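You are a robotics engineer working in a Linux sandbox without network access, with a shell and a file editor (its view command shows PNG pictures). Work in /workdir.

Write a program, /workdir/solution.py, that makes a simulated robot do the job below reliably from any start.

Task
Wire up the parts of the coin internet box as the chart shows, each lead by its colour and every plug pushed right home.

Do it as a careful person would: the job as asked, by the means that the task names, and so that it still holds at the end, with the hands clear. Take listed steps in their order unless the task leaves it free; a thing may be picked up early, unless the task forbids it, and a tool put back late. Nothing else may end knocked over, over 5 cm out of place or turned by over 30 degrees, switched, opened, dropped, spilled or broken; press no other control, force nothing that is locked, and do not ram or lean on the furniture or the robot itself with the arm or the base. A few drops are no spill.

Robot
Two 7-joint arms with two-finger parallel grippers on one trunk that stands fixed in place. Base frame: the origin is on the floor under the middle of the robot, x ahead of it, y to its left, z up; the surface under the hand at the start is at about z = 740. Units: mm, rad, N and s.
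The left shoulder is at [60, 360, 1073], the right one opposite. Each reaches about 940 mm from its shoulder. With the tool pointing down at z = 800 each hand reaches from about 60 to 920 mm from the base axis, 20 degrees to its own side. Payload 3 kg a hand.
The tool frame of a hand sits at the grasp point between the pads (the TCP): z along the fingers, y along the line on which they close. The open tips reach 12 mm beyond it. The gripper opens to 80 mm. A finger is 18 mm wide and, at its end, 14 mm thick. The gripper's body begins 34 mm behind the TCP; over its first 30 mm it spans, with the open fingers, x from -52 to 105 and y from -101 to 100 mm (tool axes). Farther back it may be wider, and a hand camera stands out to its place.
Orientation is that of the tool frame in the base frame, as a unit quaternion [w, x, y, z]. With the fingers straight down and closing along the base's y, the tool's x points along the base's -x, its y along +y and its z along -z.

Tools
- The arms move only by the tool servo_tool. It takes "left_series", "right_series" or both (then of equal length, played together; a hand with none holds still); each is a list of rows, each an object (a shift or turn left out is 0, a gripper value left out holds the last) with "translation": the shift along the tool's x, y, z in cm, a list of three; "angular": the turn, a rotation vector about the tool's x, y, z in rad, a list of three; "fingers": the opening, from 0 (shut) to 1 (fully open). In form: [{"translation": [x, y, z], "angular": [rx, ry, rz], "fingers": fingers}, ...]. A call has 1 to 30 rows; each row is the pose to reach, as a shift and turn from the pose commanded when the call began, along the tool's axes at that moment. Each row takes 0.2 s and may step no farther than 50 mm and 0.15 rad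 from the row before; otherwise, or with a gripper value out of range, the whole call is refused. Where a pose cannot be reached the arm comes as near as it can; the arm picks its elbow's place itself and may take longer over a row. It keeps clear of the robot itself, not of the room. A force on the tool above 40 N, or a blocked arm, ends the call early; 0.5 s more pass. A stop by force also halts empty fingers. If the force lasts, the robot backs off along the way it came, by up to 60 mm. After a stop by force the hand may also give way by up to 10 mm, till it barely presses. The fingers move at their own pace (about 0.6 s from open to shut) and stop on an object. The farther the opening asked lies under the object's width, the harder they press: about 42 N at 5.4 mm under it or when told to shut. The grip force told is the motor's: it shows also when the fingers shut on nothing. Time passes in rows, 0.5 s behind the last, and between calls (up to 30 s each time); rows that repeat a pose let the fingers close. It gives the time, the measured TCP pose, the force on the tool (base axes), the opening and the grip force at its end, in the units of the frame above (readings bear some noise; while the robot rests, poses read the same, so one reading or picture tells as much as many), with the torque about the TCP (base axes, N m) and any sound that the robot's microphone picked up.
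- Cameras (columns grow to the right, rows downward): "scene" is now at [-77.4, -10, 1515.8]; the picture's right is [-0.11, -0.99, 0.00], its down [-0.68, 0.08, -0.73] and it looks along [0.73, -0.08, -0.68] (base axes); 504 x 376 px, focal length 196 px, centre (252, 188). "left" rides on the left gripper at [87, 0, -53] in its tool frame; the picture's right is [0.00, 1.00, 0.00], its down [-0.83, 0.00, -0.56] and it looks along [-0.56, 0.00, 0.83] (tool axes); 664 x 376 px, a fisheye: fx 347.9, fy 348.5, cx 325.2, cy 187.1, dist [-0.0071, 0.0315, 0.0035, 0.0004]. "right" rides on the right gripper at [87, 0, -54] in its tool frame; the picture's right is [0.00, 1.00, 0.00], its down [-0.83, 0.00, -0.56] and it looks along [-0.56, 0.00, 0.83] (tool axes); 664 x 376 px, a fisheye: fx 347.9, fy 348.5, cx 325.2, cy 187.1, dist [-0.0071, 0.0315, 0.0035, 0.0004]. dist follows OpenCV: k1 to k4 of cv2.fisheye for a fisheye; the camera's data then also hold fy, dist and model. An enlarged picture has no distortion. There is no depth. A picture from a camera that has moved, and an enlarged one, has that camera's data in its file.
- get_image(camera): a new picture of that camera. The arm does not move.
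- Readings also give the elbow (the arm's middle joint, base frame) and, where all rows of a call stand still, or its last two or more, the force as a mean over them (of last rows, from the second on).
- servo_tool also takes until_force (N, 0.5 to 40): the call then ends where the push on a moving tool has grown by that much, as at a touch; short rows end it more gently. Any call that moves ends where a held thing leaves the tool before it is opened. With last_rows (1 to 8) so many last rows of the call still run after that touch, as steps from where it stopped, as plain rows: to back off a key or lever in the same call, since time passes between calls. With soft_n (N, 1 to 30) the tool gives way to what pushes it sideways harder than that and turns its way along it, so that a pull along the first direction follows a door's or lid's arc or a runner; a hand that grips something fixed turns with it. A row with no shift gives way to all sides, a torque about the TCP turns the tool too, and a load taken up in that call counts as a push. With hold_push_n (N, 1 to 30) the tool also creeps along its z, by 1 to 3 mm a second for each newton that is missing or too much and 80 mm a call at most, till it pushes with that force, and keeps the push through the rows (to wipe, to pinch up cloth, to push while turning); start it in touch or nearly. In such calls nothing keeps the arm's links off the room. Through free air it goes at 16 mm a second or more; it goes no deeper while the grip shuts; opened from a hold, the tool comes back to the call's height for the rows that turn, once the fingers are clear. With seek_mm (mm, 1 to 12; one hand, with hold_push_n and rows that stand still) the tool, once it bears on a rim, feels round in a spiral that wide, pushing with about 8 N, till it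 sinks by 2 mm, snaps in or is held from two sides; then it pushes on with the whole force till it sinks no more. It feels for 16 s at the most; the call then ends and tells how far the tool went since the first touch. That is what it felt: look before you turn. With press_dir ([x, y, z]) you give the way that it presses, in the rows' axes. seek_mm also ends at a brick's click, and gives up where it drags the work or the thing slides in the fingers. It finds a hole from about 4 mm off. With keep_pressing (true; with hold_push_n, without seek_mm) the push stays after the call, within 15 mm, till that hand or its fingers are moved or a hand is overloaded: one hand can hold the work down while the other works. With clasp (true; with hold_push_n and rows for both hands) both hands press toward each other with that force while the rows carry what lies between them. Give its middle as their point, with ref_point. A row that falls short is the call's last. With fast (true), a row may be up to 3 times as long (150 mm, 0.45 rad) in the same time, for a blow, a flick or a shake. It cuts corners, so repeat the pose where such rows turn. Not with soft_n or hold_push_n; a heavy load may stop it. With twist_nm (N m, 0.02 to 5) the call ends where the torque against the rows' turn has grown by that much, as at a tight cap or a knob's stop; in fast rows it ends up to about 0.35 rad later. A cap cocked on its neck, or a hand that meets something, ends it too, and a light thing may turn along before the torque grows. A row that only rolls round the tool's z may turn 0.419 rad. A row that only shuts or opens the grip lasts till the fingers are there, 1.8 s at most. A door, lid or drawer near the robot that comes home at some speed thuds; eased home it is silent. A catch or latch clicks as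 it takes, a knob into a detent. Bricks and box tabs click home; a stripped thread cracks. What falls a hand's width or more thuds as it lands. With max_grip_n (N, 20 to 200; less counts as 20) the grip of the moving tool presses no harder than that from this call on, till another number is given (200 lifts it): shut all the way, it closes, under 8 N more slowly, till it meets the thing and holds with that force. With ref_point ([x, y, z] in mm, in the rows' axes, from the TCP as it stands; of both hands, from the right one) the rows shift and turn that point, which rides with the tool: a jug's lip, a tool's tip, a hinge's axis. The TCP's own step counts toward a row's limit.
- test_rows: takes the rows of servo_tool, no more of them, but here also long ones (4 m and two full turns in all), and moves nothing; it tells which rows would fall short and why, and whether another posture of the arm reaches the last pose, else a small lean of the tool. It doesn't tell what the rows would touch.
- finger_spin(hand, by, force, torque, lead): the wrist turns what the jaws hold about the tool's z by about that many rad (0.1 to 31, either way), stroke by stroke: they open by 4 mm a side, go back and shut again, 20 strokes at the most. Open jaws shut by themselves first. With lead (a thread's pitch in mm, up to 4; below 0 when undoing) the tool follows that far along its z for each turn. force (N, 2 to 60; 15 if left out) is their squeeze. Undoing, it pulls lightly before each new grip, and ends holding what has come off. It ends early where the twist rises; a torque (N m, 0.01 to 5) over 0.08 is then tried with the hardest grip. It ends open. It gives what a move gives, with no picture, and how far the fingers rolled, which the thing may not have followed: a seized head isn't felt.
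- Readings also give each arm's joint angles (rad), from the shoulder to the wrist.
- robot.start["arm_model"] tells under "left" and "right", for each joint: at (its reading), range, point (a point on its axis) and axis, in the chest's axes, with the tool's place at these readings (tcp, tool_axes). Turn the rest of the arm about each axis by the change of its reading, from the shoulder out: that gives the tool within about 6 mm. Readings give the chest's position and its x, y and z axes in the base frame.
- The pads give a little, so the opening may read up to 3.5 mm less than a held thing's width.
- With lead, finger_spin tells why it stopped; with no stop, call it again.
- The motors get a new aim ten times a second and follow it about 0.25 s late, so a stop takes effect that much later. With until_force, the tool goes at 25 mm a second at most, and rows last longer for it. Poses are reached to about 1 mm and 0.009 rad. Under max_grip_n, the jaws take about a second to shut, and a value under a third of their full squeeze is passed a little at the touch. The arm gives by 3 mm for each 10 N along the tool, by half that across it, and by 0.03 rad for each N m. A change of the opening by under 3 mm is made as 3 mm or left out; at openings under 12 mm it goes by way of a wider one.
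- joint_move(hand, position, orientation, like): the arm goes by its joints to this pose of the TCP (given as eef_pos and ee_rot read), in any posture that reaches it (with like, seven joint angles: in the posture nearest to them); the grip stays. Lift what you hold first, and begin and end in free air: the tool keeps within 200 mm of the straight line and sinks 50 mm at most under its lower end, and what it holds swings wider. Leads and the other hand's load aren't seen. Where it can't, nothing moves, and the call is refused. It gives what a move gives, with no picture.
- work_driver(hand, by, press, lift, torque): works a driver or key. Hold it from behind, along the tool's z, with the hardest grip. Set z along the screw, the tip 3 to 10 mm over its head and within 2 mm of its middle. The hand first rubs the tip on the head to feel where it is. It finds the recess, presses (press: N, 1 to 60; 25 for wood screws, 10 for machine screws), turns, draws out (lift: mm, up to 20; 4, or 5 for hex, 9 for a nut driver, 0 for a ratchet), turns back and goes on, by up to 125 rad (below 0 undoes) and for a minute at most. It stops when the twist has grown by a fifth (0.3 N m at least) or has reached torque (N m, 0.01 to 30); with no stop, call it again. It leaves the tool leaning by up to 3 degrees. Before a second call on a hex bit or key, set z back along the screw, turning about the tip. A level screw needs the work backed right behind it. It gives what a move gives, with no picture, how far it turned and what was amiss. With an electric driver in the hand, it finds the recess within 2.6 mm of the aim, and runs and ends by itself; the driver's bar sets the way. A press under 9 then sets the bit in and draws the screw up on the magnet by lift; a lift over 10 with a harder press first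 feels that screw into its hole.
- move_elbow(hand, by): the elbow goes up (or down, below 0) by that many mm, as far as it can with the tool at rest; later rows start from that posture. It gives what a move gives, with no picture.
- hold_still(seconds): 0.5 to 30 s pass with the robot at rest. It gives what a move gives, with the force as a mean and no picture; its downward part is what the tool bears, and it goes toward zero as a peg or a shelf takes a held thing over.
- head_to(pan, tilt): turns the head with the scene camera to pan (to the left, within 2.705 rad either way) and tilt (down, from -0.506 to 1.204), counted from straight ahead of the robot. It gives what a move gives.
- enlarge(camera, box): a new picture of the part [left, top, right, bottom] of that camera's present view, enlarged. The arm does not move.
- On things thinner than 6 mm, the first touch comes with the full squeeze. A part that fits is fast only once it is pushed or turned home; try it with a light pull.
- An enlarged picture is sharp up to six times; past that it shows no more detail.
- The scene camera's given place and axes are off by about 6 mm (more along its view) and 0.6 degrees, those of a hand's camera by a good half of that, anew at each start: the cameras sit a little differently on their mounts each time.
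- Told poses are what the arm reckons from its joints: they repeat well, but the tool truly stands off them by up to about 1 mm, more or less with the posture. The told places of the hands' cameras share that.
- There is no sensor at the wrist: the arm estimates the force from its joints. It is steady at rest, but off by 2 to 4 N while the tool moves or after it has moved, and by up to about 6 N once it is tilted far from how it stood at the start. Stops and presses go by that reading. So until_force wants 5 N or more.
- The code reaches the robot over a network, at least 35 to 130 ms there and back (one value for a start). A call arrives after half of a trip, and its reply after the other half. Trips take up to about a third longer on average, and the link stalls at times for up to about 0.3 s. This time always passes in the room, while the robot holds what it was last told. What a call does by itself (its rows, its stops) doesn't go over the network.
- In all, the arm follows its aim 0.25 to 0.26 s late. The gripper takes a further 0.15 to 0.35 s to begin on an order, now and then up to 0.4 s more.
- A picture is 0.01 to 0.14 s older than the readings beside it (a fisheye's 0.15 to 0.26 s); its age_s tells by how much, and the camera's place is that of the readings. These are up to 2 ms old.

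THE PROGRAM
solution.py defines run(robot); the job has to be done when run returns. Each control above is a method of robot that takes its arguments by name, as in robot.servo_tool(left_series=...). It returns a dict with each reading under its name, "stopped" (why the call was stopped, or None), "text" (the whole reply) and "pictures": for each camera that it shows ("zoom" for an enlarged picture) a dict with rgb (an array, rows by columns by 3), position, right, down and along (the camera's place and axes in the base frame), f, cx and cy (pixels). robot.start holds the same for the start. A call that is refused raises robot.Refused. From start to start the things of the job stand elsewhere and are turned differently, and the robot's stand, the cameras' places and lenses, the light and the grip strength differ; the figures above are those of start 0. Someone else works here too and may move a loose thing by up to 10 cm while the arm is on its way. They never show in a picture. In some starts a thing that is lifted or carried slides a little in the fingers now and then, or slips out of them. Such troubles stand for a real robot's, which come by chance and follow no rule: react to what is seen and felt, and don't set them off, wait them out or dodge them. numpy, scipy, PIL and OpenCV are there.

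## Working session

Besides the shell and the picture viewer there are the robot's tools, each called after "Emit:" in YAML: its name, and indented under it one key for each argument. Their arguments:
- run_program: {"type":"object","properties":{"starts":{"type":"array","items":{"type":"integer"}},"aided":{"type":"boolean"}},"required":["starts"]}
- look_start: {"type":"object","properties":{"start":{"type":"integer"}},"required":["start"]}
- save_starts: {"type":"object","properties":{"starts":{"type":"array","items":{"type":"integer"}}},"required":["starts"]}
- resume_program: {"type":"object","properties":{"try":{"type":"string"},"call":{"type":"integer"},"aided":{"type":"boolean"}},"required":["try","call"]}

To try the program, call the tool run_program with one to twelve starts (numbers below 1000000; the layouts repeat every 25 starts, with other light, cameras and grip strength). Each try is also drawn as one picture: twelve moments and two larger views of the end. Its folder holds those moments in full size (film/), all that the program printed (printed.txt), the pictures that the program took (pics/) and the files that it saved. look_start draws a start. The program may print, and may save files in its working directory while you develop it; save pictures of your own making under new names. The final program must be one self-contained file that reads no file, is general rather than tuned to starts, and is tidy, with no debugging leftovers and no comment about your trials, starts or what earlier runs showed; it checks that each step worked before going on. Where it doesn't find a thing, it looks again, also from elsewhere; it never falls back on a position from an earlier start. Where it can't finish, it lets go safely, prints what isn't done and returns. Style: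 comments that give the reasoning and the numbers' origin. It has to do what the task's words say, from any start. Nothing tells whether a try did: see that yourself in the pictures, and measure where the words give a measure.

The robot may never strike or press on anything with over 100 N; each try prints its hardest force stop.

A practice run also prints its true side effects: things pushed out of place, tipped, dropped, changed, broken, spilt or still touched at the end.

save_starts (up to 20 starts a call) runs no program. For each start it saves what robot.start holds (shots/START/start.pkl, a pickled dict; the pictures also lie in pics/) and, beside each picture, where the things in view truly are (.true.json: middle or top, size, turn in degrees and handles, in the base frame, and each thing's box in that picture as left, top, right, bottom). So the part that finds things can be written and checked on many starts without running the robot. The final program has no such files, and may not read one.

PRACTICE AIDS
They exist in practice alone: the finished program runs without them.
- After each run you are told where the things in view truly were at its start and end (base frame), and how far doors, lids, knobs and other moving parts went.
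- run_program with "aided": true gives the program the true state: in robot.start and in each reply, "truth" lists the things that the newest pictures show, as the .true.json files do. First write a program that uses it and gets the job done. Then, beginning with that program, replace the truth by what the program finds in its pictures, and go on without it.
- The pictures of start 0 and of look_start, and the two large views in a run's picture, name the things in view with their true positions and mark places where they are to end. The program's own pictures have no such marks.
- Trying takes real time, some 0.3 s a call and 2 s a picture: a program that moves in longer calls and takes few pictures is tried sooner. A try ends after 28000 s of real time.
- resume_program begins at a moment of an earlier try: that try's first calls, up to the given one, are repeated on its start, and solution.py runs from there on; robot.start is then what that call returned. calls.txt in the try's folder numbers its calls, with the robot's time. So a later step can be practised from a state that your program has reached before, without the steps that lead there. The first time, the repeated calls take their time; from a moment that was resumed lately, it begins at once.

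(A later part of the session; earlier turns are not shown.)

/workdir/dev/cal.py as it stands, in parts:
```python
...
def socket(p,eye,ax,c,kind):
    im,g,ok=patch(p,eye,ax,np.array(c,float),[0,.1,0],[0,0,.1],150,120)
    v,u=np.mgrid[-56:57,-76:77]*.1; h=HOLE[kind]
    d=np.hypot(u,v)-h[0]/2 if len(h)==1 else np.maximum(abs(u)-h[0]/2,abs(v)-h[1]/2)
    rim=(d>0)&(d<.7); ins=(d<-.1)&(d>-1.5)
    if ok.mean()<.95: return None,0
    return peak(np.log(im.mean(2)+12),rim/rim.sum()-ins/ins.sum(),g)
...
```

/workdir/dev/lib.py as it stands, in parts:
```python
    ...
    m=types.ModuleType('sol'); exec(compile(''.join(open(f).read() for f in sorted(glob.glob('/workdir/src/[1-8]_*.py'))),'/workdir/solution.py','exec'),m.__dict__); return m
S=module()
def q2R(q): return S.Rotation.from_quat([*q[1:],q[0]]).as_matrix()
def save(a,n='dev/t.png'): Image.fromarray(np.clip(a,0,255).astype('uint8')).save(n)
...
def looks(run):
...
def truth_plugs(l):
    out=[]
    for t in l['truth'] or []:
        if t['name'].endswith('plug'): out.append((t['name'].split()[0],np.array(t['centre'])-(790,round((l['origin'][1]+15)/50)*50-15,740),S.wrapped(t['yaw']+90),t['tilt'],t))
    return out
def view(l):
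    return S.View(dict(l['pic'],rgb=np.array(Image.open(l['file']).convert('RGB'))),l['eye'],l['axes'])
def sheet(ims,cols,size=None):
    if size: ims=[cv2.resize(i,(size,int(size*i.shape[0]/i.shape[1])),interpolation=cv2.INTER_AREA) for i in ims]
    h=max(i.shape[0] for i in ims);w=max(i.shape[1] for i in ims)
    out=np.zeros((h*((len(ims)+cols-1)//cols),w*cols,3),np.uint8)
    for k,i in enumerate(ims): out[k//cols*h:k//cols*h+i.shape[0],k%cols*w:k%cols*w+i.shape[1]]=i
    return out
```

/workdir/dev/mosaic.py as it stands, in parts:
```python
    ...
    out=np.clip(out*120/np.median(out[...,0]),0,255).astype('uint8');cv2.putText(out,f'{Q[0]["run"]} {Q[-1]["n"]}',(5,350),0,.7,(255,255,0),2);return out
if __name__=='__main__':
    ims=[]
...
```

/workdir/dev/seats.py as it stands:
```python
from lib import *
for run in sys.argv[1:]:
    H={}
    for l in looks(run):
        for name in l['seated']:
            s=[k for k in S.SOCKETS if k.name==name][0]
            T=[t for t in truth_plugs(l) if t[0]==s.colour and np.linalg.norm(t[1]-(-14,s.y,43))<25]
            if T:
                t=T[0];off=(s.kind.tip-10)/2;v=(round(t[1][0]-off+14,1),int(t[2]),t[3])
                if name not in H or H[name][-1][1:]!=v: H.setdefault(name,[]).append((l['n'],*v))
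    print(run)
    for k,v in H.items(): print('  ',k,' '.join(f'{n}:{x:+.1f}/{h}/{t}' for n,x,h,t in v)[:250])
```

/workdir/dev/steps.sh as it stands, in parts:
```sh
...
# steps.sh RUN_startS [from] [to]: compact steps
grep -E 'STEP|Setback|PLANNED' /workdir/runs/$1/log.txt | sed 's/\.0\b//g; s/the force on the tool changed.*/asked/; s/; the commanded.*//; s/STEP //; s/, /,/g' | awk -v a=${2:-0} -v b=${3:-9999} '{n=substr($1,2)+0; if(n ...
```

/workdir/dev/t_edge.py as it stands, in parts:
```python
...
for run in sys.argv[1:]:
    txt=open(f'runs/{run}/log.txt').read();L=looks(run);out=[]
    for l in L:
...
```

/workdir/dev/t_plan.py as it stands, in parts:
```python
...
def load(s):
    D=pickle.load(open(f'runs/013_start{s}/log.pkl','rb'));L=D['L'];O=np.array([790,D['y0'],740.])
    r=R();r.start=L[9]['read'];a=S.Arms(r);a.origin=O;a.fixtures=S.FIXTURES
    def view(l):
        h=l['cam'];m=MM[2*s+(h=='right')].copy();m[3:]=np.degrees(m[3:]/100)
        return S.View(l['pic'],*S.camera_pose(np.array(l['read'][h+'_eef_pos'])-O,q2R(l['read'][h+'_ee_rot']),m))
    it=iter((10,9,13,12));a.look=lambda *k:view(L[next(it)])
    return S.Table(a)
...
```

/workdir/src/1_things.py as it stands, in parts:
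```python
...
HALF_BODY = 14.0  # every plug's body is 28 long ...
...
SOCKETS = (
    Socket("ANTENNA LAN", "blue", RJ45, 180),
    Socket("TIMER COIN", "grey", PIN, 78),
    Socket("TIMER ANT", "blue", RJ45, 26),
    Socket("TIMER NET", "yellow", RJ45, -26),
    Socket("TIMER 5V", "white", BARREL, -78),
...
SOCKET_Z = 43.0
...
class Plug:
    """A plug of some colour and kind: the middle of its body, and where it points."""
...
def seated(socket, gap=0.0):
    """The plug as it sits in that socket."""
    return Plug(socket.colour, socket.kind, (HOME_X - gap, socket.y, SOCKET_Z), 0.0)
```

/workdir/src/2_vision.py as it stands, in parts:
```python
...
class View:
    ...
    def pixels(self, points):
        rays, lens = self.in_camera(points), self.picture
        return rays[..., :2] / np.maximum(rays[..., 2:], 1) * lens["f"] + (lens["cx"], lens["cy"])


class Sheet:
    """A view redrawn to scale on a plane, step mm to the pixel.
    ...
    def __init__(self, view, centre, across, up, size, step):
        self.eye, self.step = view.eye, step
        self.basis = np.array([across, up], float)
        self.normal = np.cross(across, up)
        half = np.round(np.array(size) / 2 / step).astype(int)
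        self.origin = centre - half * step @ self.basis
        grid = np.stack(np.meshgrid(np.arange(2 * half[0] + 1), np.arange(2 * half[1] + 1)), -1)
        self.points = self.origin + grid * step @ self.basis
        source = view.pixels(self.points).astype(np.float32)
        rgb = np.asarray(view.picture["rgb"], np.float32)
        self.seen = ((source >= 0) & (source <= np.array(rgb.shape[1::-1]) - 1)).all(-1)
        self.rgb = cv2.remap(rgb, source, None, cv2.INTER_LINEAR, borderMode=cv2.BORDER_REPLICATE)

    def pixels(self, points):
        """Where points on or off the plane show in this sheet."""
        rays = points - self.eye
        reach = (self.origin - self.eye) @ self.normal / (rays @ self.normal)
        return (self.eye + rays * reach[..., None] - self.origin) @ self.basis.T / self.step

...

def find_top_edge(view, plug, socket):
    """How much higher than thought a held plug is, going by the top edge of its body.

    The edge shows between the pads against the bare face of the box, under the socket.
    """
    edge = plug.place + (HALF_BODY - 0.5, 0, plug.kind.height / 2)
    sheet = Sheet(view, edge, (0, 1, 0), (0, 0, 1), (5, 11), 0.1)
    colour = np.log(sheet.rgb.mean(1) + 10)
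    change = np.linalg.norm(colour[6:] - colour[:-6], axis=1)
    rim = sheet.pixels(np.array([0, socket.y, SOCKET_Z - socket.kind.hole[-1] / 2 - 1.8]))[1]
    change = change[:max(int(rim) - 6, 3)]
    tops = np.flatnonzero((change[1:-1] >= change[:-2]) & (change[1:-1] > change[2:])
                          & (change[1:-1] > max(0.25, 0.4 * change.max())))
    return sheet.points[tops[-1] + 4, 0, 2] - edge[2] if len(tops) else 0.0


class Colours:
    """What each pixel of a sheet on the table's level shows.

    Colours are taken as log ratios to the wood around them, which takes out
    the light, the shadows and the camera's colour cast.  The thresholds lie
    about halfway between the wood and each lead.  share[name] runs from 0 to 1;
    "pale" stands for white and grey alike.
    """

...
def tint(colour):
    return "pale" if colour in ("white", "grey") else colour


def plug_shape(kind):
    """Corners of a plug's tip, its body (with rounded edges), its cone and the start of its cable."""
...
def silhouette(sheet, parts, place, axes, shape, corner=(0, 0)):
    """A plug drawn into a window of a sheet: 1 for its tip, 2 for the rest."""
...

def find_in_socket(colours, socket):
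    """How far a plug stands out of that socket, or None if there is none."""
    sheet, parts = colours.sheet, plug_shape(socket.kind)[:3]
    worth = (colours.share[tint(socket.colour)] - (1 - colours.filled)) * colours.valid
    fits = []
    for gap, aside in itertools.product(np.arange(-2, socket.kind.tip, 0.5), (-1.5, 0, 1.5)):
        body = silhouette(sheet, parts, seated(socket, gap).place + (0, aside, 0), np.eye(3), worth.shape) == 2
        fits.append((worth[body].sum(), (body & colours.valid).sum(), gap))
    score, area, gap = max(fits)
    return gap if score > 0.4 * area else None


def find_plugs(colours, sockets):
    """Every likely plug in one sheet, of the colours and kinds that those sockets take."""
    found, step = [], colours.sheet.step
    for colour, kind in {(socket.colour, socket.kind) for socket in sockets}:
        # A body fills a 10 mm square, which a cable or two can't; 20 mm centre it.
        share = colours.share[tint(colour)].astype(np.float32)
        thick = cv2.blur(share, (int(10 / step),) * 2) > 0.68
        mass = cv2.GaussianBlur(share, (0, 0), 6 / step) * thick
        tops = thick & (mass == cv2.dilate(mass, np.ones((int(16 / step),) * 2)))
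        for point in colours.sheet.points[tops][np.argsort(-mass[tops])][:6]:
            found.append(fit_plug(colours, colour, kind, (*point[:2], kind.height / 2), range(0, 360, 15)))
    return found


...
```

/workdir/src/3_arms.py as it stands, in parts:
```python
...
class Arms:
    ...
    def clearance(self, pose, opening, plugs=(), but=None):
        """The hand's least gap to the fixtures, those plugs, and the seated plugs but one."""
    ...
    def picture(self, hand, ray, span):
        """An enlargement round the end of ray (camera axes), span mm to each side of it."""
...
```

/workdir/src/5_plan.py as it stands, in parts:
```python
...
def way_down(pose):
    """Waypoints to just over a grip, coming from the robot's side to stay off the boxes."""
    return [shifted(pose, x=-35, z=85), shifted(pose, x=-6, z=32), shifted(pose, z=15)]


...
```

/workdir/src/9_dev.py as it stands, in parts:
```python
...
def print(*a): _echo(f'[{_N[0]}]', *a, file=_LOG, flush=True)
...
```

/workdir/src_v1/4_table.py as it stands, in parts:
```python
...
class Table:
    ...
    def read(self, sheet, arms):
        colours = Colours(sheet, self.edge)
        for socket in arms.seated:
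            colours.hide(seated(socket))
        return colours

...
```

```bash
cd /workdir; cat > /tmp/a.py <<'E'
import sys; sys.path.insert(0,'dev')
from lib import *
class A(S.Arms):
    def __init__(s): s.fixtures=S.FIXTURES; s.seated=set()
a=A()
for pose,o,se in (([-36,-412,23,29,25],64,[]),([-46,36,17,-7,25],31,[1,0])):
    pose=np.array(pose,float); a.seated={S.SOCKETS[i] for i in se}
    w=S.way_down(pose); W=[np.r_[min(w[0][0],-137),w[0][1],215,w[0][3:]],*w,pose]
    for oo in (o,80):
        print([[round(a.clearance(p,oo),1) for p in np.linspace(p0,p1,4)] for p0,p1 in zip(W,W[1:])])
E
python3 /tmp/a.py; python3 dev/seats.py 016_start108 016_start109 016_start113 | grep -E '016|12V|ANTENNA'|cut -c1-150; for r in 108 109 113; do grep TABLE runs/016_start$r/log.txt | sed 's/TABLE.* | //' | grep -o 'r-[0-9]*:[-0-9.]*' | tr '\n' ' ' | cut -c1-400; echo; done
```

```text
[[60, 60, np.float64(58.9), np.float64(36.9)], [np.float64(36.9), np.float64(27.2), np.float64(17.6), np.float64(7.0)], [np.float64(7.0), np.float64(5.0), np.float64(3.0), np.float64(1.9)], [np.float64(1.9), np.float64(1.9), np.float64(1.9), np.float64(1.9)]]
[[60, 60, np.float64(55.0), np.float64(33.0)], [np.float64(33.0), np.float64(23.3), np.float64(13.7), np.float64(4.0)], [np.float64(4.0), np.float64(2.0), np.float64(0.0), np.float64(-2.0)], [np.float64(-2.0), np.float64(-2.0), np.float64(-2.0), np.float64(-2.0)]]
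[[60, 60, 60, np.float64(42.1)], [np.float64(42.1), np.float64(27.0), np.float64(12.0), np.float64(7.8)], [np.float64(7.8), np.float64(5.8), np.float64(4.0), np.float64(3.7)], [np.float64(3.7), np.float64(-0.1), np.float64(-0.2), np.float64(2.3)]]
[[60, 60, 60, np.float64(41.3)], [np.float64(41.3), np.float64(26.2), np.float64(11.1), np.float64(-1.9)], [np.float64(-1.9), np.float64(-2.4), np.float64(-2.7), np.float64(-2.1)], [np.float64(-2.1), np.float64(-0.8), np.float64(-0.4), np.float64(2.0)]]
016_start108
   MODEM 12V 132:+0.0/0/91 317:-1.0/-3/91 542:-1.0/-2/91 693:-1.0/-1/91 727:-1.0/-2/91 750:-1.0/-2/92
   POWER UNIT 12V 156:+0.0/0/91 317:-1.0/-2/90 460:-1.0/-2/91 626:-1.0/-1/91 645:-1.0/-1/92 750:-1.0/-1/91
   ANTENNA LAN 390:-0.5/1/88
016_start109
   ANTENNA LAN 155:-0.5/0/89 167:-0.5/0/90 180:-0.5/1/90 282:-0.5/0/89
   MODEM 12V 229:+0.0/0/91 363:-1.0/0/92 420:+0.0/0/92
   POWER UNIT 12V 253:+0.0/0/89 334:+0.0/0/91 392:+0.0/0/92
016_start113
   POWER UNIT 12V 147:+0.0/0/90 251:+0.0/0/91
   MODEM 12V 193:+0.0/1/90 291:+0.0/0/91
   ANTENNA LAN 239:-0.5/0/88 309:-0.5/-1/89 330:-0.5/-1/90 346:-0.5/-2/90
r-355:3.0 r-238:4.5 r-355:4.5 r-238:4.5 r-355:4.0 r-238:3.0 r-355:5.5 r-238:3.5 r-355:6.5 r-238:2.0 r-355:4.5 r-238:3.0 r-355:2.0 r-238:1.5 r-355:0.5 r-238:1.0 r-355:0.5 r-238:1.5 r-355:0.5 r-238:1.5 r-355:0.5 r-238:0.5 r-355:2.0 r-238:-0.5 r-355:0.5 r-238:0.0 r-355:1.5 r-238:1.0 r-355:2.5 r-238:1.5 r-355:0.5 r-238:0.5 r-355:2.0 r-238:1.0 r-355:0.0 r-238:2.0 r-355:1.0 r-238:1.0 r-355:0.5 r-238:2.0

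r-355:1.5 r-238:2.0 r-355:2.0 r-238:2.0 r-355:2.5 r-238:3.5 r-355:4.5 r-238:4.0 r-355:3.0 r-238:3.0 r-355:4.0 r-238:2.0 r-355:3.0 r-238:5.0 r-355:6.0 r-238:5.0 r-355:5.0 r-238:3.0 r-355:3.0 

r-238:1.5 r-238:1.0 r-238:1.5 r-355:1.5 r-238:0.5 r-355:2.5 r-238:1.0 r-355:1.0 r-238:1.5 r-355:3.5 r-238:1.5 r-355:1.5 r-238:1.5 r-355:2.0 r-238:1.5 r-355:2.0 r-238:1.5 r-355:2.5 r-238:1.5 r-355:1.5 r-238:1.5 r-355:1.5 r-238:1.5 r-355:2.5 r-238:2.0 r-355:2.0 r-238:1.0 r-355:1.0 
```

```bash
cd /workdir; cat > dev/calls.sh <<'E'
#!/bin/bash
# calls.sh RUN_startS from to
grep -v TABLE /workdir/runs/$1/log.txt | awk -v a=$2 -v b=$3 '{n=substr($1,2)+0; if(n>=a&&n<=b) print}' | sed "s/\.0\b//g; s/the force on the tool changed.*/asked/; s/, /,/g; s/   \. servo//; s/'until_force'/uf/; s/'max_grip_n'/mg/; s/ t [0-9.]* J.*//; s/([a-z]* hand)//; s/  */ /g" | cut -c1-${4:-130}
E
chmod +x dev/calls.sh; dev/calls.sh 016_start113 312 340; echo; dev/calls.sh 016_start112 60 74
```

```text
[313] r 4 [-230.1,-466,399.6] F [1.4,-0.1,0.5] o 79.6 
[314] l 7 [-126,121.4,232.5] F [-0.3,2.1,0.2] o 79.8 
[315] STEP plug in grey left [-154,117] -67 pose [-156,123,18,-67,28] o 20 c 1 TIMER COIN
[317] l 16 [-156.4,123.8,32.2] F [-2.5,1.6,1.3] o 19.8 
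[318] l 8 {uf: 7} [-156.2,123.1,17.7] F [-1.7,2.2,1] o 19.8 
[319] l 1 {mg: 200} [-156.1,123.1,17.9] F [-1.4,2.1,1.1] o 11.3 
[320] l 20 {uf: 12} [-43.1,77.9,39] F [-0.9,0.9,1.4] o 11.3 
[321] hole [-0.1 -1.6] home -21.3 hold [-0.7 -0. 13.5]
[322] l 1 [-42.9,78.5,52.9] F [-1.5,1.8,0.9] o 11.3 
[323] l 18 {uf: 9} [-34.9,77.5,52.8] F [-2.1,1.1,0.2] o 11.3 row 9 : F asked
[324] l 30 {uf: 18} [-34.9,77.3,53.5] F [-1.2,1,0.8] o 11.3 row 9 : F asked
[325] l 30 {uf: 28} [-34.7,78.3,53.7] F [-4.9,0.8,1.3] o 11.3 row 11 : F asked
[326] l 30 {uf: 36} [-13.7,75.8,53.9] F [-27.9,2.1,7.9] o 11.5 
[327] l 2 [-13.8,77.7,53.3] F [-1.4,1.5,0.7] o 11.5 
[328] l 15 {uf: 35} [-42.7,77.9,52.9] F [-0.4,1.3,1] o 11.5 
[329] l 4 {uf: 12} [-42.9,77.3,38.7] F [-1.3,2.1,1.9] o 11.5 
[330] hole [ 0. -2.4] home -21.3 hold [-0.7 -0. 13.5]
[331] l 1 [-43.2,78.3,51.8] F [-0.2,1.6,1.1] o 11.5 
[332] l 18 {uf: 9} [-17.3,78.4,52] F [0,0.8,1] o 11.5 
[333] l 8 {uf: 18} [-13.7,77.4,51.9] F [-5.3,1.5,2.2] o 11.5 
[334] l 5 {uf: 28} [-13.6,77.4,51.9] F [-15.6,1.8,2.3] o 11.5 
[335] l 4 {uf: 36} [-13.6,77.4,51.9] F [-22.1,2.9,3.5] o 11.5 
[336] l 2 [-13.7,78.3,52.4] F [-0.3,0.8,1] o 11.5 
[337] l 15 {uf: 35} [-43,77.9,52.7] F [0.3,1.2,1.3] o 11.5 
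[337] Setback: the grey plug did not latch in TIMER COIN
[338] l 13 {uf: 18} [-156.3,123.2,35.4] F [-5.2,2.2,6.2] o 11.5 
[339] l 8 {uf: 7} [-156.2,123.2,35.3] F [-1.9,2,-0.3] o 11.5 row 3 : F asked
[340] l 1 {mg: 200} [-156.2,123.1,35.3] F [-2.2,1.9,-0.1] o 19.6 

[60] STEP plug in blue left [-123,-59] -89 pose [-123,-55,17,-89,25] o 31 c 0 TIMER ANT
[62] l 18 [-122.7,-55.9,32.3] F [-0.3,1.5,-0.4] o 30.9 
[63] l 8 {uf: 7} [-123.7,-55.3,17.5] F [-1.2,-0.8,3.9] o 30.9 
[64] l 1 {mg: 200} [-123.5,-54.9,17.5] F [0.9,1.1,4.7] o 14.1 
[65] l 23 {uf: 12} [-39.8,26.4,38.2] F [-1.3,0,0.2] o 14.1 
[66] hole [ 0. -3.1] home -18.3 hold [ 1. -0. 11.6]
[67] l 1 [-39.3,26.4,50.5] F [-0.1,0.1,-0.5] o 14.1 
[68] l 17 {uf: 9} [-27.6,25.7,52.3] F [0.8,0.1,2.4] o 14.1 row 10 : F asked
[69] l 27 {uf: 18} [-24.5,25.6,52.5] F [-0.5,-1.5,3] o 14.1 row 13 : F asked
[70] l 27 {uf: 28} [-23.3,25.4,52.3] F [-3.3,0.2,6] o 14.1 row 14 : F asked
[71] l 29 {uf: 36} [-19.5,25.4,52.5] F [-2.1,0.1,3.6] o 14.1 snap row 19 : F passed its limit at 40 N (the readings are from
[72] l 16 {uf: 18} [-19.4,25.4,52.5] F [-1.5,-0.3,2] o 14.1 row 9 : F asked
[73] l 2 [-19.5,25.4,52.3] F [-1.5,-0.5,4.4] o 14.1 
[74] l 1 {mg: 200} [-19.7,25.5,50.2] F [-1.2,-1.9,0] o 24.9 
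```

```bash
cd /workdir; cat > dev/latch.py <<'E'
import re,glob,sys,collections
# latch.py RUN... : z correction against which push latched
R=[]
for d in sorted(sum([glob.glob(f'runs/{a}_start*') for a in sys.argv[1:]],[])):
    cur=None;step=''
    for l in open(d+'/log.txt'):
        if 'STEP' in l: step=l;cur=None
        m=re.search(r'^\[(\d+)\] hole \[ *(\S+) +(\S+) *\] home (\S+)',l)
        if m: cur=dict(run=d[5:],n=int(m[1]),y=float(m[2]),z=float(m[3]),home=float(m[4]),f=None,col=step.split()[4],sock=step.split(' c ')[1].split(' ',1)[1].strip());R.append(cur)
        m=re.search(r"until_force': ([\d.]+)\} \[(\S+),",l)
        if m and cur and 'snap' in l and cur['f'] is None: cur['f']=float(m[1])
        if cur and 'seek_mm' in l and 'snap' in l and cur['f'] is None: cur['f']=-1
B=collections.defaultdict(collections.Counter)
for r in R: B[round(r['z']*1.0)][r['f']]+=1
for k in sorted(B): print(k,dict(B[k]))
print([(r['run'],r['n'],r['col'],r['z'],r['f']) for r in R if r['f'] in (None,36,-1) or abs(r['z'])>2])
E
python3 dev/latch.py 015 016
```

```text
-5 {18.0: 1}
-4 {-1: 1, 28.0: 1, 36.0: 1, 18.0: 1}
-3 {28.0: 2, None: 3, 36.0: 4, 18.0: 1}
-2 {36.0: 2, 18.0: 4, 28.0: 5, None: 2}
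-1 {28.0: 17, 18.0: 19, None: 1, 36.0: 1}
0 {28.0: 35, 18.0: 70, 36.0: 1}
1 {18.0: 13, 28.0: 5}
2 {28.0: 3, 18.0: 2}
3 {18.0: 2}
[('015_start0', 108, 'red', -5.1, 18.0), ('015_start0', 203, 'blue', 2.8, 18.0), ('015_start11', 270, 'blue', 2.4, 28.0), ('015_start11', 317, 'blue', -3.1, 28.0), ('015_start2', 274, 'blue', -2.0, 36.0), ('015_start23', 173, 'right', -3.4, None), ('015_start23', 180, 'right', -3.6, -1), ('015_start23', 250, 'blue', -2.7, 36.0), ('015_start23', 328, 'right', -0.9, None), ('015_start3', 177, 'grey', -1.1, 36.0), ('015_start4', 262, 'blue', -2.2, 28.0), ('015_start5', 207, 'blue', -2.6, 28.0), ('016_start101', 133, 'blue', -2.6, 36.0), ('016_start106', 220, 'blue', -2.2, 28.0), ('016_start108', 352, 'blue', -3.4, 36.0), ('016_start108', 427, 'yellow', 0.2, 36.0), ('016_start109', 167, 'blue', -2.3, 36.0), ('016_start110', 358, 'blue', -3.4, None), ('016_start110', 367, 'blue', -3.0, None), ('016_start112', 66, 'blue', -3.1, 36.0), ('016_start113', 228, 'blue', 3.3, 18.0), ('016_start113', 321, 'grey', -1.6, None), ('016_start113', 330, 'grey', -2.4, None), ('016_start113', 418, 'blue', -4.1, 28.0), ('016_start115', 318, 'blue', -2.4, 28.0), ('016_start116', 171, 'blue', -3.6, 36.0), ('016_start116', 286, 'white', -4.3, 18.0), ('016_start117', 218, 'red', -2.8, 18.0)]
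```

```bash
cd /workdir; cat > dev/inhand.py <<'E'
from lib import *
# inhand.py run:n ... : the aiming pictures, with the model plug drawn (green) and the found edge (red)
def cases(run):
    out=[];step=None;L={l['n']:l for l in looks(run) if l['span']==26}
    for t in open(f'runs/{run}/log.txt'):
        if 'STEP' in t: step=t
        m=re.search(r'^\[(\d+)\] hole \[ *(\S+) +(\S+) *\] home (\S+) hold \[(.*)\]',t)
        if m and int(m[1]) in L:
            s=[k for k in S.SOCKETS if step.strip().endswith(k.name)][0];l=L[int(m[1])];hold=np.array(m[5].split(),float)
            out.append(dict(l=l,s=s,n=int(m[1]),z=float(m[3]),plug=S.Plug(s.colour,s.kind,l['tool'][0]+l['tool'][1]@hold,0.)))
    return out
def draw(c,rise=None):
    v=view(c['l']);im=v.picture['rgb'].copy();k=c['s'].kind;p=c['plug'].place
    im=np.clip(im*(1.3),0,255).astype('uint8')
    for dz,col in ((0,(0,255,0)),(-c['z'] if rise is None else rise,(255,0,0))):
        P=v.pixels(p+np.array([[13.5,-k.width/2-3,k.height/2+dz],[13.5,-k.width/2+1,k.height/2+dz]])).astype(int);cv2.line(im,tuple(P[0]),tuple(P[1]),col,2)
    cv2.putText(im,f"{c['l']['run']}:{c['n']} {c['z']}",(90,130),0,.8,(255,255,0),2)
    return im[100:640,80:580]
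if __name__=='__main__':
    ims=[]
    for a in sys.argv[1:]:
        r,n=a.split(':');r=r.replace('s','_start');ims+=[draw(c) for c in cases(r) if c['n']==int(n)]
    save(sheet(ims,6,300))
E
python3 dev/inhand.py 016s112:66 016s110:358 016s101:133 016s108:352 016s116:171 016s113:418 016s113:321 016s113:330 015s0:108 016s116:286 015s23:173 016s113:228
```

```text
(no output)
```

View /workdir/dev/t.png

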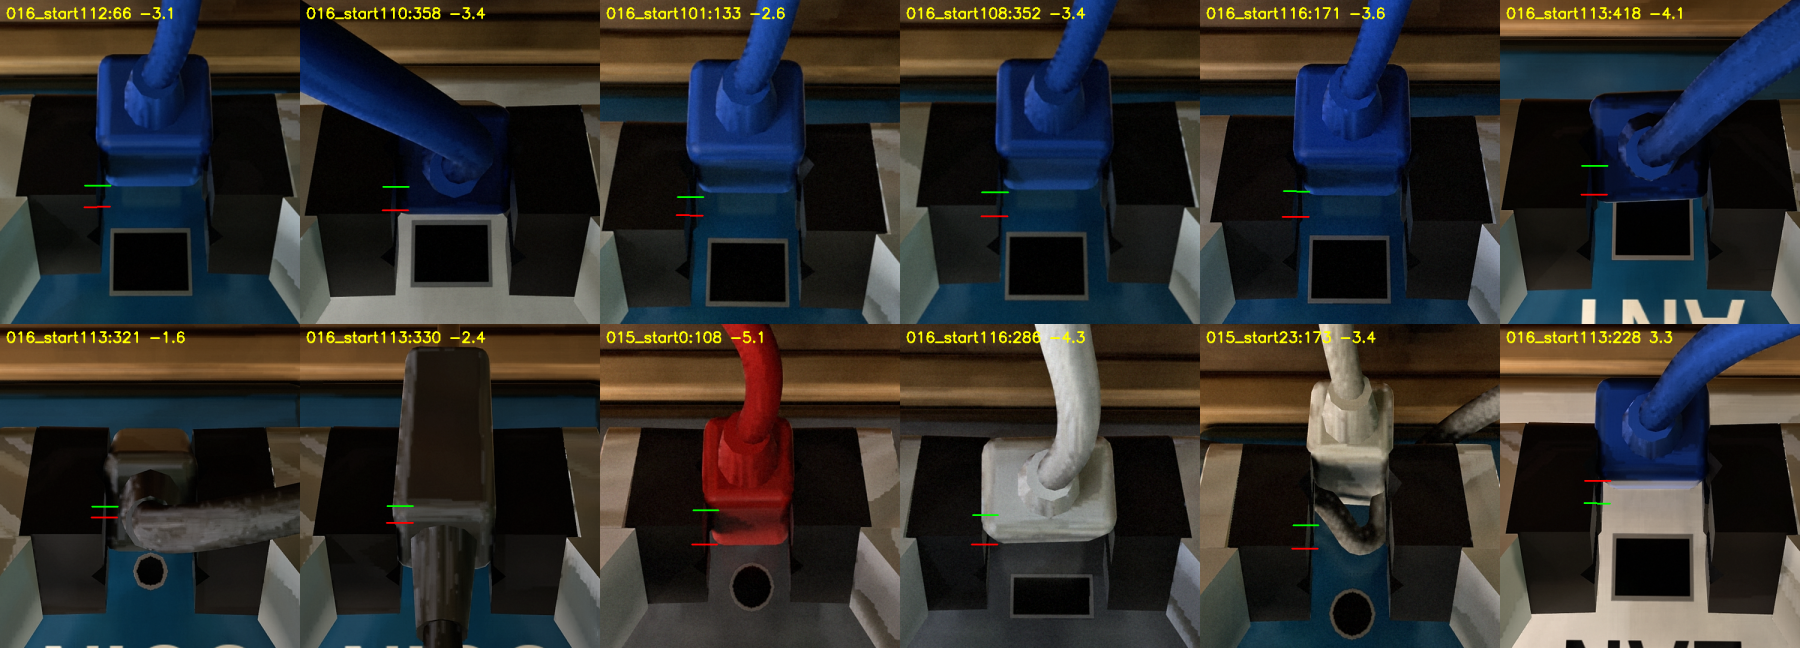

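```bash
cd /workdir; cat > dev/t_tilt.py <<'E'
from inhand import *
import collections
C=[]
for d in sorted(glob.glob('runs/01[56]_start*')):
    run=d[5:];L=looks(run)
    for c in cases(run):
        T=[t for t in truth_plugs(c['l']) if t[0]==c['s'].colour and np.linalg.norm(t[1]-c['plug'].place)<20]
        if not T: continue
        c['t']=T[0];pre=[l for l in L if l['n']<c['n'] and l['span']==75][-1]
        P=[t for t in truth_plugs(pre) if t[0]==c['s'].colour and np.linalg.norm((t[1]-pre['target'])[:2])<25]
        c['pre']=P[0][3] if P else None;C.append(c)
pickle.dump(C,open('/tmp/inhand.pkl','wb'))
print(len(C),sorted(collections.Counter(c['t'][3] for c in C).items()))
for c in C:
    if abs(c['t'][3]-90)>4: print(c['l']['run'],c['n'],c['s'].colour,'pre',c['pre'],'held',c['t'][3],'d',(c['t'][1]-c['plug'].place).round(1),'yaw',c['t'][2],'z',c['z'])
E
python3 dev/t_tilt.py
```

```text
Traceback (most recent call last):
  File "/workdir/dev/t_tilt.py", line 12, in <module>
    pickle.dump(C,open('/tmp/inhand.pkl','wb'))
    ~~~~~~~~~~~^^^^^^^^^^^^^^^^^^^^^^^^^^^^^^^^
_pickle.PicklingError: Can't pickle <class 'sol.Socket'>: import of module 'sol' failed
```

```bash
cd /workdir; sed -i "s/^S=module()/S=module(); sys.modules['sol']=S/" dev/lib.py; python3 dev/t_tilt.py
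```

```text
197 [(30, 1), (73, 1), (80, 2), (82, 1), (84, 2), (85, 3), (87, 4), (88, 10), (89, 8), (90, 133), (91, 17), (92, 7), (93, 8)]
015_start23 122 white pre 86 held 85 d [ 2.1 -0.4  1.4] yaw 0.0 z -0.7
016_start101 181 red pre 83 held 84 d [ 0.5 -0.4  1.8] yaw 1.0 z 0.4
016_start110 358 blue pre 79 held 80 d [ 0.3 -0.   2.4] yaw 0.0 z -3.4
016_start110 367 blue pre 79 held 80 d [0.7 0.3 2.5] yaw 0.0 z -3.0
016_start110 422 blue pre 85 held 85 d [0.9 0.1 2. ] yaw 1.0 z -0.3
016_start113 321 grey pre 72 held 73 d [3.1 0.1 4.5] yaw 0.0 z -1.6
016_start113 330 grey pre 72 held 30 d [-7.1  0.7 -0.2] yaw 0.0 z -2.4
016_start113 392 grey pre 84 held 84 d [2.7 0.  2.3] yaw -1.0 z -1.9
016_start113 418 blue pre 84 held 82 d [ 1.5 -0.7  4.3] yaw -1.0 z -4.1
016_start116 286 white pre 86 held 85 d [-2.3 -0.5  5.7] yaw 0.0 z -4.3
```

```bash
cd /workdir; python3 - <<'E'
import re
p='src/2_vision.py'; s=open(p).read()
a=s.index('def find_top_edge'); b=s.index('class Colours')
new='''def find_rear_edge(view, plug):
    """How much higher than thought the back of a held plug is, going by its bottom edge."""
    kind = plug.kind
    edge = plug.place - (HALF_BODY - 0.3, 0, kind.height / 2 - 0.2)
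    sheet = Sheet(view, edge + (0, 0, 3), (0, 1, 0), (0, 0, 1), (kind.width - 3, 24), 0.1)
    colour = np.log(cv2.blur(sheet.rgb, (3, 3)) + 10)
    off = colour - np.median(colour[160:220], (0, 1))  # the back itself, wherever it sits
    light = off.mean(2, keepdims=True)
    own = np.exp(-((off - light) ** 2).sum(2) / 0.25 ** 2 - (light[..., 0] / 0.9) ** 2)
    own = np.percentile(own, 30, axis=1)  # the cable hangs over less than two thirds of the edge
    step = np.convolve(own, np.r_[np.ones(30), -np.ones(30)], "valid")
    return sheet.points[step.argmax() + 30, 0, 2] - edge[2]


def find_front_edge(view, plug, socket, rear):
    """How much higher than thought the front of a held plug is, going by its top edge.

    The edge shows between the pads against the bare face of the box, under the socket.
    If the plug's back hides it, the plug was picked up with its nose on the table.
    """
    edge = plug.place + (HALF_BODY - 0.5, 0, plug.kind.height / 2)
    sheet = Sheet(view, edge, (0, 1, 0), (0, 0, 1), (5, 16), 0.1)
    colour = np.log(sheet.rgb.mean(1) + 10)
    change, rises = np.linalg.norm(colour[6:] - colour[:-6], axis=1), sheet.points[3:-3, 0, 2] - edge[2]

    def seen_at(point):
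        return sheet.origin[2] + sheet.pixels(point)[1] * sheet.step - edge[2]

    back = seen_at(plug.place + (0.5 - HALF_BODY, 0, plug.kind.height / 2 + rear))
    rim = seen_at(np.array([0, socket.y, SOCKET_Z - socket.kind.hole[-1] / 2 - 1.8]))
    change[(rises < max(back + 1, min(rear, 0) - 1.5)) | (rises > min(rim, rear + 2.2))] = 0
    return rises[change.argmax()] if change.max() > 0.2 else min(rear, max(back - 2, 0))


'''
open(p,'w').write(s[:a]+new+s[b:])
E
cat > dev/t_hold.py <<'E'
from inhand import *
C=pickle.load(open('/tmp/inhand.pkl','rb'));R=[]
for c in C:
    v=view(c['l']);r=S.find_rear_edge(v,c['plug']);f=S.find_front_edge(v,c['plug'],c['s'],r)
    th=np.radians(90-c['t'][3]);d=c['t'][1]-c['plug'].place;dz=d[2]+(c['s'].kind.tip-10)/2*np.sin(th)
    R.append((r,f,dz+14*np.sin(th),dz-14*np.sin(th),np.degrees(np.arctan((r-f)/28)),np.degrees(th)))
R=np.array(R)
for n,e in (('rear',R[:,0]-R[:,2]),('front',R[:,1]-R[:,3]),('tilt',R[:,4]-R[:,5])): print(n,np.percentile(e,[2,10,50,90,98]).round(1))
bad=[k for k,r in enumerate(R) if abs(r[4]-r[5]-np.median(R[:,4]-R[:,5]))>3.5 or r[5]>4]
for k in bad[:30]: print(C[k]['l']['run'],C[k]['n'],C[k]['s'].name,R[k].round(1))
E
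python3 dev/t_hold.py
```

```text
rear [-0.5  0.2  1.   4.8  9.3]
front [-1.1 -0.6  0.   3.4  7.3]
tilt [-3.7  0.8  2.   4.4  9.9]
015_start0 180 TIMER NET [ 8.3  3.3 -0.1 -0.1 10.1  0. ]
015_start0 203 ANTENNA LAN [ 7.9  6.  -0.5  1.   3.9 -3. ]
015_start0 267 TIMER ANT [ 8.   3.1 -0.7 -0.7  9.8  0. ]
015_start23 122 POWER UNIT 5V [4.4 3.5 2.6 0.2 1.8 5. ]
015_start23 250 TIMER ANT [7.1 2.7 0.4 0.4 9.  0. ]
015_start3 177 TIMER COIN [ 9.6  5.7 -0.6  0.3  7.9 -2. ]
015_start3 273 MODEM LAN [ 7.8  2.6 -0.  -0.  10.4  0. ]
015_start5 207 TIMER ANT [ 7.2  1.5 -0.8 -0.8 11.5  0. ]
016_start101 181 POWER UNIT 12V [4.  0.  3.2 0.3 8.1 6. ]
016_start106 220 TIMER ANT [9.7 6.1 0.4 0.4 7.3 0. ]
016_start107 120 TIMER ANT [ 8.6  4.8 -0.5 -0.   7.7 -1. ]
016_start109 167 TIMER ANT [ 8.2  3.6 -0.7 -0.7  9.2  0. ]
016_start110 185 TIMER ANT [10.3  6.   1.4  0.4  8.7  2. ]
016_start110 277 TIMER NET [ 7.6  1.5  0.8  0.8 12.3  0. ]
016_start110 358 ANTENNA LAN [ 6.3  4.3  5.1  0.2  4.2 10. ]
016_start110 367 ANTENNA LAN [ 6.1  4.1  5.2  0.3  4.  10. ]
016_start110 422 ANTENNA LAN [12.1  9.9  3.3  0.9  4.6  5. ]
016_start113 228 ANTENNA LAN [-0.2 -0.2 -1.5 -2.4  0.   2. ]
016_start113 321 TIMER COIN [ 5.1  6.1  9.2  1.  -2.  17. ]
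016_start113 330 TIMER COIN [ -5.4  -5.4  13.7 -10.6   0.   60. ]
016_start113 392 TIMER COIN [3.9 0.  4.  1.  7.9 6. ]
016_start113 418 TIMER ANT [7.  4.8 6.5 2.6 4.5 8. ]
016_start114 170 TIMER ANT [ 7.6  4.7 -0.1  0.4  5.9 -1. ]
016_start116 286 POWER UNIT 5V [ 6.7  1.5  6.9  4.4 10.4  5. ]
016_start117 192 TIMER ANT [ 7.6  3.3 -0.5 -0.5  8.7  0. ]
```

```bash
cd /workdir; cat > /tmp/a.py <<'E'
import sys; sys.path.insert(0,'dev')
from inhand import *
C=pickle.load(open('/tmp/inhand.pkl','rb'));ims=[]
W=[('015_start0',180),('015_start0',203),('015_start0',267),('015_start3',177),('015_start3',273),('016_start110',422),('016_start110',358),('016_start113',321),('016_start116',286),('016_start101',181)]
for c in [c for c in C if (c['l']['run'],c['n']) in W]:
    v=view(c['l']);k=c['s'].kind;edge=c['plug'].place-(13.7,0,k.height/2-.2)
    sh=S.Sheet(v,edge+(0,0,8),(0,1,0),(0,0,1),(18,34),0.1);im=np.clip(255*(sh.rgb/255)**.6,0,255).astype('uint8').copy()
    r=S.find_rear_edge(v,c['plug'])
    for z,col in ((0,(0,255,0)),(r,(255,0,0))): cv2.line(im,(0,int(90+z*10)),(25,int(90+z*10)),col,2)
    ims.append(im[::-1])
save(sheet(ims,10))
E
python3 /tmp/a.py
```

```text
(no output)
```

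View /workdir/dev/t.png

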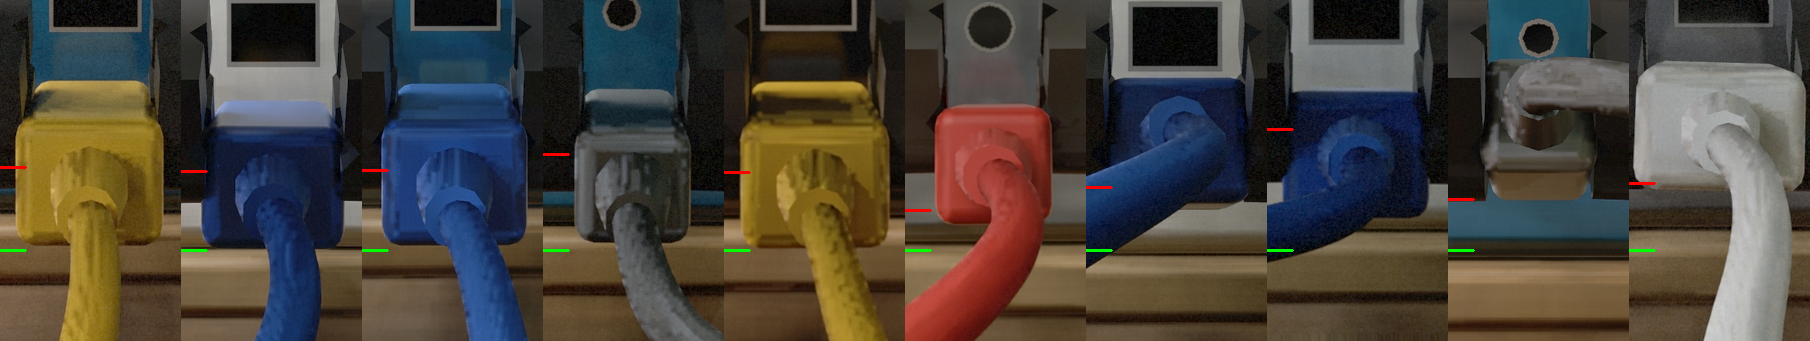

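```bash
cd /workdir; python3 - <<'E'
p='src/2_vision.py'; s=open(p).read()
a=s.index('    sheet = Sheet(view, edge + (0, 0, 3)'); b=s.index('def find_front_edge')
new='''    sheet = Sheet(view, edge + (0, 0, 3), (0, 1, 0), (0, 0, 1), (kind.width - 2.4, 20), 0.1)
    # A strip down each side, clear of the cone; the cable hangs over one of them at most.
    colour = np.log(np.stack([sheet.rgb[:, :12].mean(1), sheet.rgb[:, -12:].mean(1)]) + 10)
    off = colour - np.median(colour[:, 140:170], 1, keepdims=True)  # 7 to 10 up is always the back
    light = off.mean(2, keepdims=True)
    own = np.exp(-((off - light) ** 2).sum(2) / 0.35 ** 2 - (light[..., 0] / 1.3) ** 2).min(0)
    step = np.convolve(own, np.r_[np.ones(20), -np.ones(20)], "valid")
    return sheet.points[step.argmax() + 20, 0, 2] - edge[2]


'''
s=s[:a]+new+s[b:]
s=s.replace("kind.height / 2 - 0.2)\n    sheet = Sheet(view, edge + (0, 0, 3)","kind.height / 2 - 0.8)\n    sheet = Sheet(view, edge + (0, 0, 3)")
open(p,'w').write(s)
E
python3 dev/t_hold.py
```

```text
rear [-1.1 -0.4  0.4  5.2  7. ]
front [-1.  -0.5  0.   2.2  6.1]
tilt [-3.4 -0.3  1.   4.   9.8]
015_start0 203 ANTENNA LAN [ 4.9  2.1 -0.5  1.   5.7 -3. ]
015_start0 267 TIMER ANT [ 6.4  1.  -0.7 -0.7 10.8  0. ]
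015_start23 122 POWER UNIT 5V [3.8 0.9 2.6 0.2 5.9 5. ]
015_start23 180 TIMER 5V [ 7.2  2.4 -5.7 -4.3  9.7 -3. ]
015_start23 250 TIMER ANT [5.5 0.6 0.4 0.4 9.9 0. ]
015_start24 304 TIMER NET [5.9 2.3 0.6 0.6 7.3 0. ]
015_start24 368 TIMER ANT [ 5.7  1.9 -0.5 -0.5  7.7  0. ]
015_start3 154 ANTENNA LAN [ 4.8  2.8 -0.5  1.   4.2 -3. ]
015_start3 250 POWER UNIT 12V [7.  3.9 0.8 0.8 6.4 0. ]
016_start101 108 TIMER COIN [-1.6 -0.1  0.3  0.3 -3.1  0. ]
016_start101 181 POWER UNIT 12V [3.3 0.  3.2 0.3 6.7 6. ]
016_start106 220 TIMER ANT [7.3 3.  0.4 0.4 8.8 0. ]
016_start107 96 ANTENNA LAN [7.  4.7 0.7 0.7 4.7 0. ]
016_start107 120 TIMER ANT [ 7.1  2.9 -0.5 -0.   8.5 -1. ]
016_start109 270 ANTENNA LAN [ 4.4  1.7 -0.1  0.4  5.5 -1. ]
016_start109 380 POWER UNIT 12V [ 4.4  0.  -1.6 -1.1  8.9 -1. ]
016_start110 120 MODEM 12V [ 6.1  2.8 -0.1 -0.1  6.7  0. ]
016_start110 358 ANTENNA LAN [ 7.8  6.2  5.1  0.2  3.3 10. ]
016_start110 367 ANTENNA LAN [ 7.9  6.4  5.2  0.3  3.  10. ]
016_start110 422 ANTENNA LAN [3.5 0.  3.3 0.9 7.1 5. ]
016_start112 66 TIMER ANT [ 5.4  3.  -0.3 -0.3  4.9  0. ]
016_start113 321 TIMER COIN [ 7.8  4.8  9.2  1.   6.  17. ]
016_start113 330 TIMER COIN [ -5.   -5.   13.7 -10.6   0.   60. ]
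016_start113 392 TIMER COIN [3.1 0.6 4.  1.  5.1 6. ]
016_start113 418 TIMER ANT [6.1 3.7 6.5 2.6 4.9 8. ]
016_start114 170 TIMER ANT [ 4.2  0.2 -0.1  0.4  8.1 -1. ]
016_start115 318 TIMER ANT [6.6 2.8 1.1 0.6 7.7 1. ]
016_start116 286 POWER UNIT 5V [6.  4.1 6.9 4.4 3.9 5. ]
016_start117 192 TIMER ANT [ 5.7  0.9 -0.5 -0.5  9.8  0. ]
```

```bash
cd /workdir; python3 - <<'E'
p='src/2_vision.py'; s=open(p).read()
a=s.index('    colour = np.log(np.stack([sheet.rgb[:, :12]'); b=s.index('def find_front_edge')
new='''    strips = np.stack([sheet.rgb[:, :14].mean(1), sheet.rgb[:, -14:].mean(1)]) + 2
    light = np.linalg.norm(strips, axis=2, keepdims=True)
    colour = np.concatenate([strips / light / 0.18, np.log(light) / 1.2], 2)
    off = colour - np.median(colour[:, 140:170], 1, keepdims=True)  # 7 to 10 up is always the back
    own = np.exp(-(off ** 2).sum(2)).mean(0)
    step = np.convolve(own, np.r_[np.ones(12), -np.ones(12)], "valid")
    return sheet.points[step[:135].argmax() + 12, 0, 2] - edge[2]


'''
s=s[:a]+new+s[b:]
s=s.replace("(kind.width - 2.4, 20)","(kind.width - 2.6, 20)")
open(p,'w').write(s)
E
python3 dev/t_hold.py
```

```text
rear [-1.8 -0.4  0.4  1.2  3.1]
front [-1.1 -0.6 -0.   0.6  4.8]
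tilt [-4.8 -0.4  0.9  2.   3.6]
015_start23 122 POWER UNIT 5V [3.8 0.9 2.6 0.2 5.9 5. ]
015_start23 180 TIMER 5V [ 7.4  2.7 -5.7 -4.3  9.6 -3. ]
015_start3 250 POWER UNIT 12V [7.2 4.1 0.8 0.8 6.3 0. ]
016_start101 181 POWER UNIT 12V [-0.4 -1.   3.2  0.3  1.2  6. ]
016_start110 358 ANTENNA LAN [ 5.3  3.   5.1  0.2  4.8 10. ]
016_start110 367 ANTENNA LAN [ 5.1  2.8  5.2  0.3  4.6 10. ]
016_start110 422 ANTENNA LAN [3.6 0.  3.3 0.9 7.3 5. ]
016_start113 321 TIMER COIN [ 4.7  6.1  9.2  1.  -2.9 17. ]
016_start113 330 TIMER COIN [ -5.8  -5.8  13.7 -10.6   0.   60. ]
016_start113 392 TIMER COIN [3.3 0.6 4.  1.  5.5 6. ]
016_start113 418 TIMER ANT [6.2 3.8 6.5 2.6 4.9 8. ]
016_start116 286 POWER UNIT 5V [6.  4.1 6.9 4.4 3.9 5. ]
```

```bash
cd /workdir; python3 - <<'E'
p='src/2_vision.py'; s=open(p).read()
s=s.replace("else min(rear, max(back - 2, 0))","else min(rear, max(back - 3, 0))")
s=s.replace("self.eye, self.step = view.eye, step","self.view, self.eye, self.step = view, view.eye, step")
a=s.index('def find_in_socket'); b=s.index('def find_plugs')
new='''def find_gap(view, socket):
    """How far before the box's face the top of a plug in that socket ends."""
    kind = socket.kind
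    sheet = Sheet(view, np.array([-7.0, socket.y, SOCKET_Z + kind.height / 2]), (0, 1, 0), (1, 0, 0),
                  (kind.width - 4, 26), 0.25)
    colour = np.log(sheet.rgb.mean(1) + 10)
    off = np.linalg.norm(colour - np.median(colour[:16], 0), axis=1)
    return -sheet.points[np.argmax(off > min(0.5 * off.max(), 0.8)), 0, 0]


def find_in_socket(colours, socket):
    """How far a plug stands out of that socket, or None if there is none."""
    sheet, parts = colours.sheet, plug_shape(socket.kind)[:3]
    worth = (colours.share[tint(socket.colour)] - (1 - colours.filled)) * colours.valid
    fits = []
    for gap, aside in itertools.product(np.arange(-2, socket.kind.tip, 0.5), (-1.5, 0, 1.5)):
        body = silhouette(sheet, parts, seated(socket, gap).place + (0, aside, 0), np.eye(3), worth.shape) == 2
        fits.append((worth[body].sum(), (body & colours.valid).sum(), gap))
    score, area, gap = max(fits)
    # The outline's back is blurred by the cone, and the front may be crossed by a cable.
    return min(gap, find_gap(sheet.view, socket)) if score > 0.4 * area else None


'''
open(p,'w').write(s[:a]+new+s[b:])
E
cat > dev/t_gap.py <<'E'
from lib import *
import collections
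R=collections.defaultdict(list)
for d in sorted(sum([glob.glob(f'runs/{a}_start*') for a in sys.argv[1:]],[])):
    Q=[l for l in looks(d[5:]) if l['span']==185 and l['eye'][2]>430]
    for l in Q[::3]:
        v=None
        for s in S.SOCKETS:
            if abs(s.y-l['target'][1])>137: continue
            T=[t for t in truth_plugs(l) if t[0]==s.colour and np.linalg.norm(t[1]-(-14,s.y,43))<15]
            if T:
                v=v or view(l);true=-(T[0][1][0]-(s.kind.tip-10)/2+14);g=S.find_gap(v,s);R[s.name].append(g-true)
                if true>1.6: print(d[5:],l['n'],s.name,true,round(g,1))
for k,v in R.items(): print(k,len(v),np.percentile(v,[0,5,50,95,100]).round(1))
E
python3 dev/t_gap.py 015 016 | tail -20
```

```text
MODEM 12V 79 [0.  0.5 1.2 2.3 3.2]
POWER UNIT 5V 54 [-0.8 -0.2  0.8  1.8  2.2]
POWER UNIT 12V 55 [-0.5 -0.1  1.5  2.8  3.5]
TIMER COIN 59 [0.  0.2 1.2 2.  2.8]
TIMER NET 26 [-0.8 -0.2  0.6  1.4  1.8]
ANTENNA LAN 55 [-0.8 -0.5  1.   2.1  2.5]
MODEM LAN 28 [-0.2 -0.2  0.5  1.5  1.8]
TIMER 5V 53 [-0.8 -0.4  1.   2.   2.5]
TIMER ANT 48 [0.  0.2 1.2 1.9 2.2]
```

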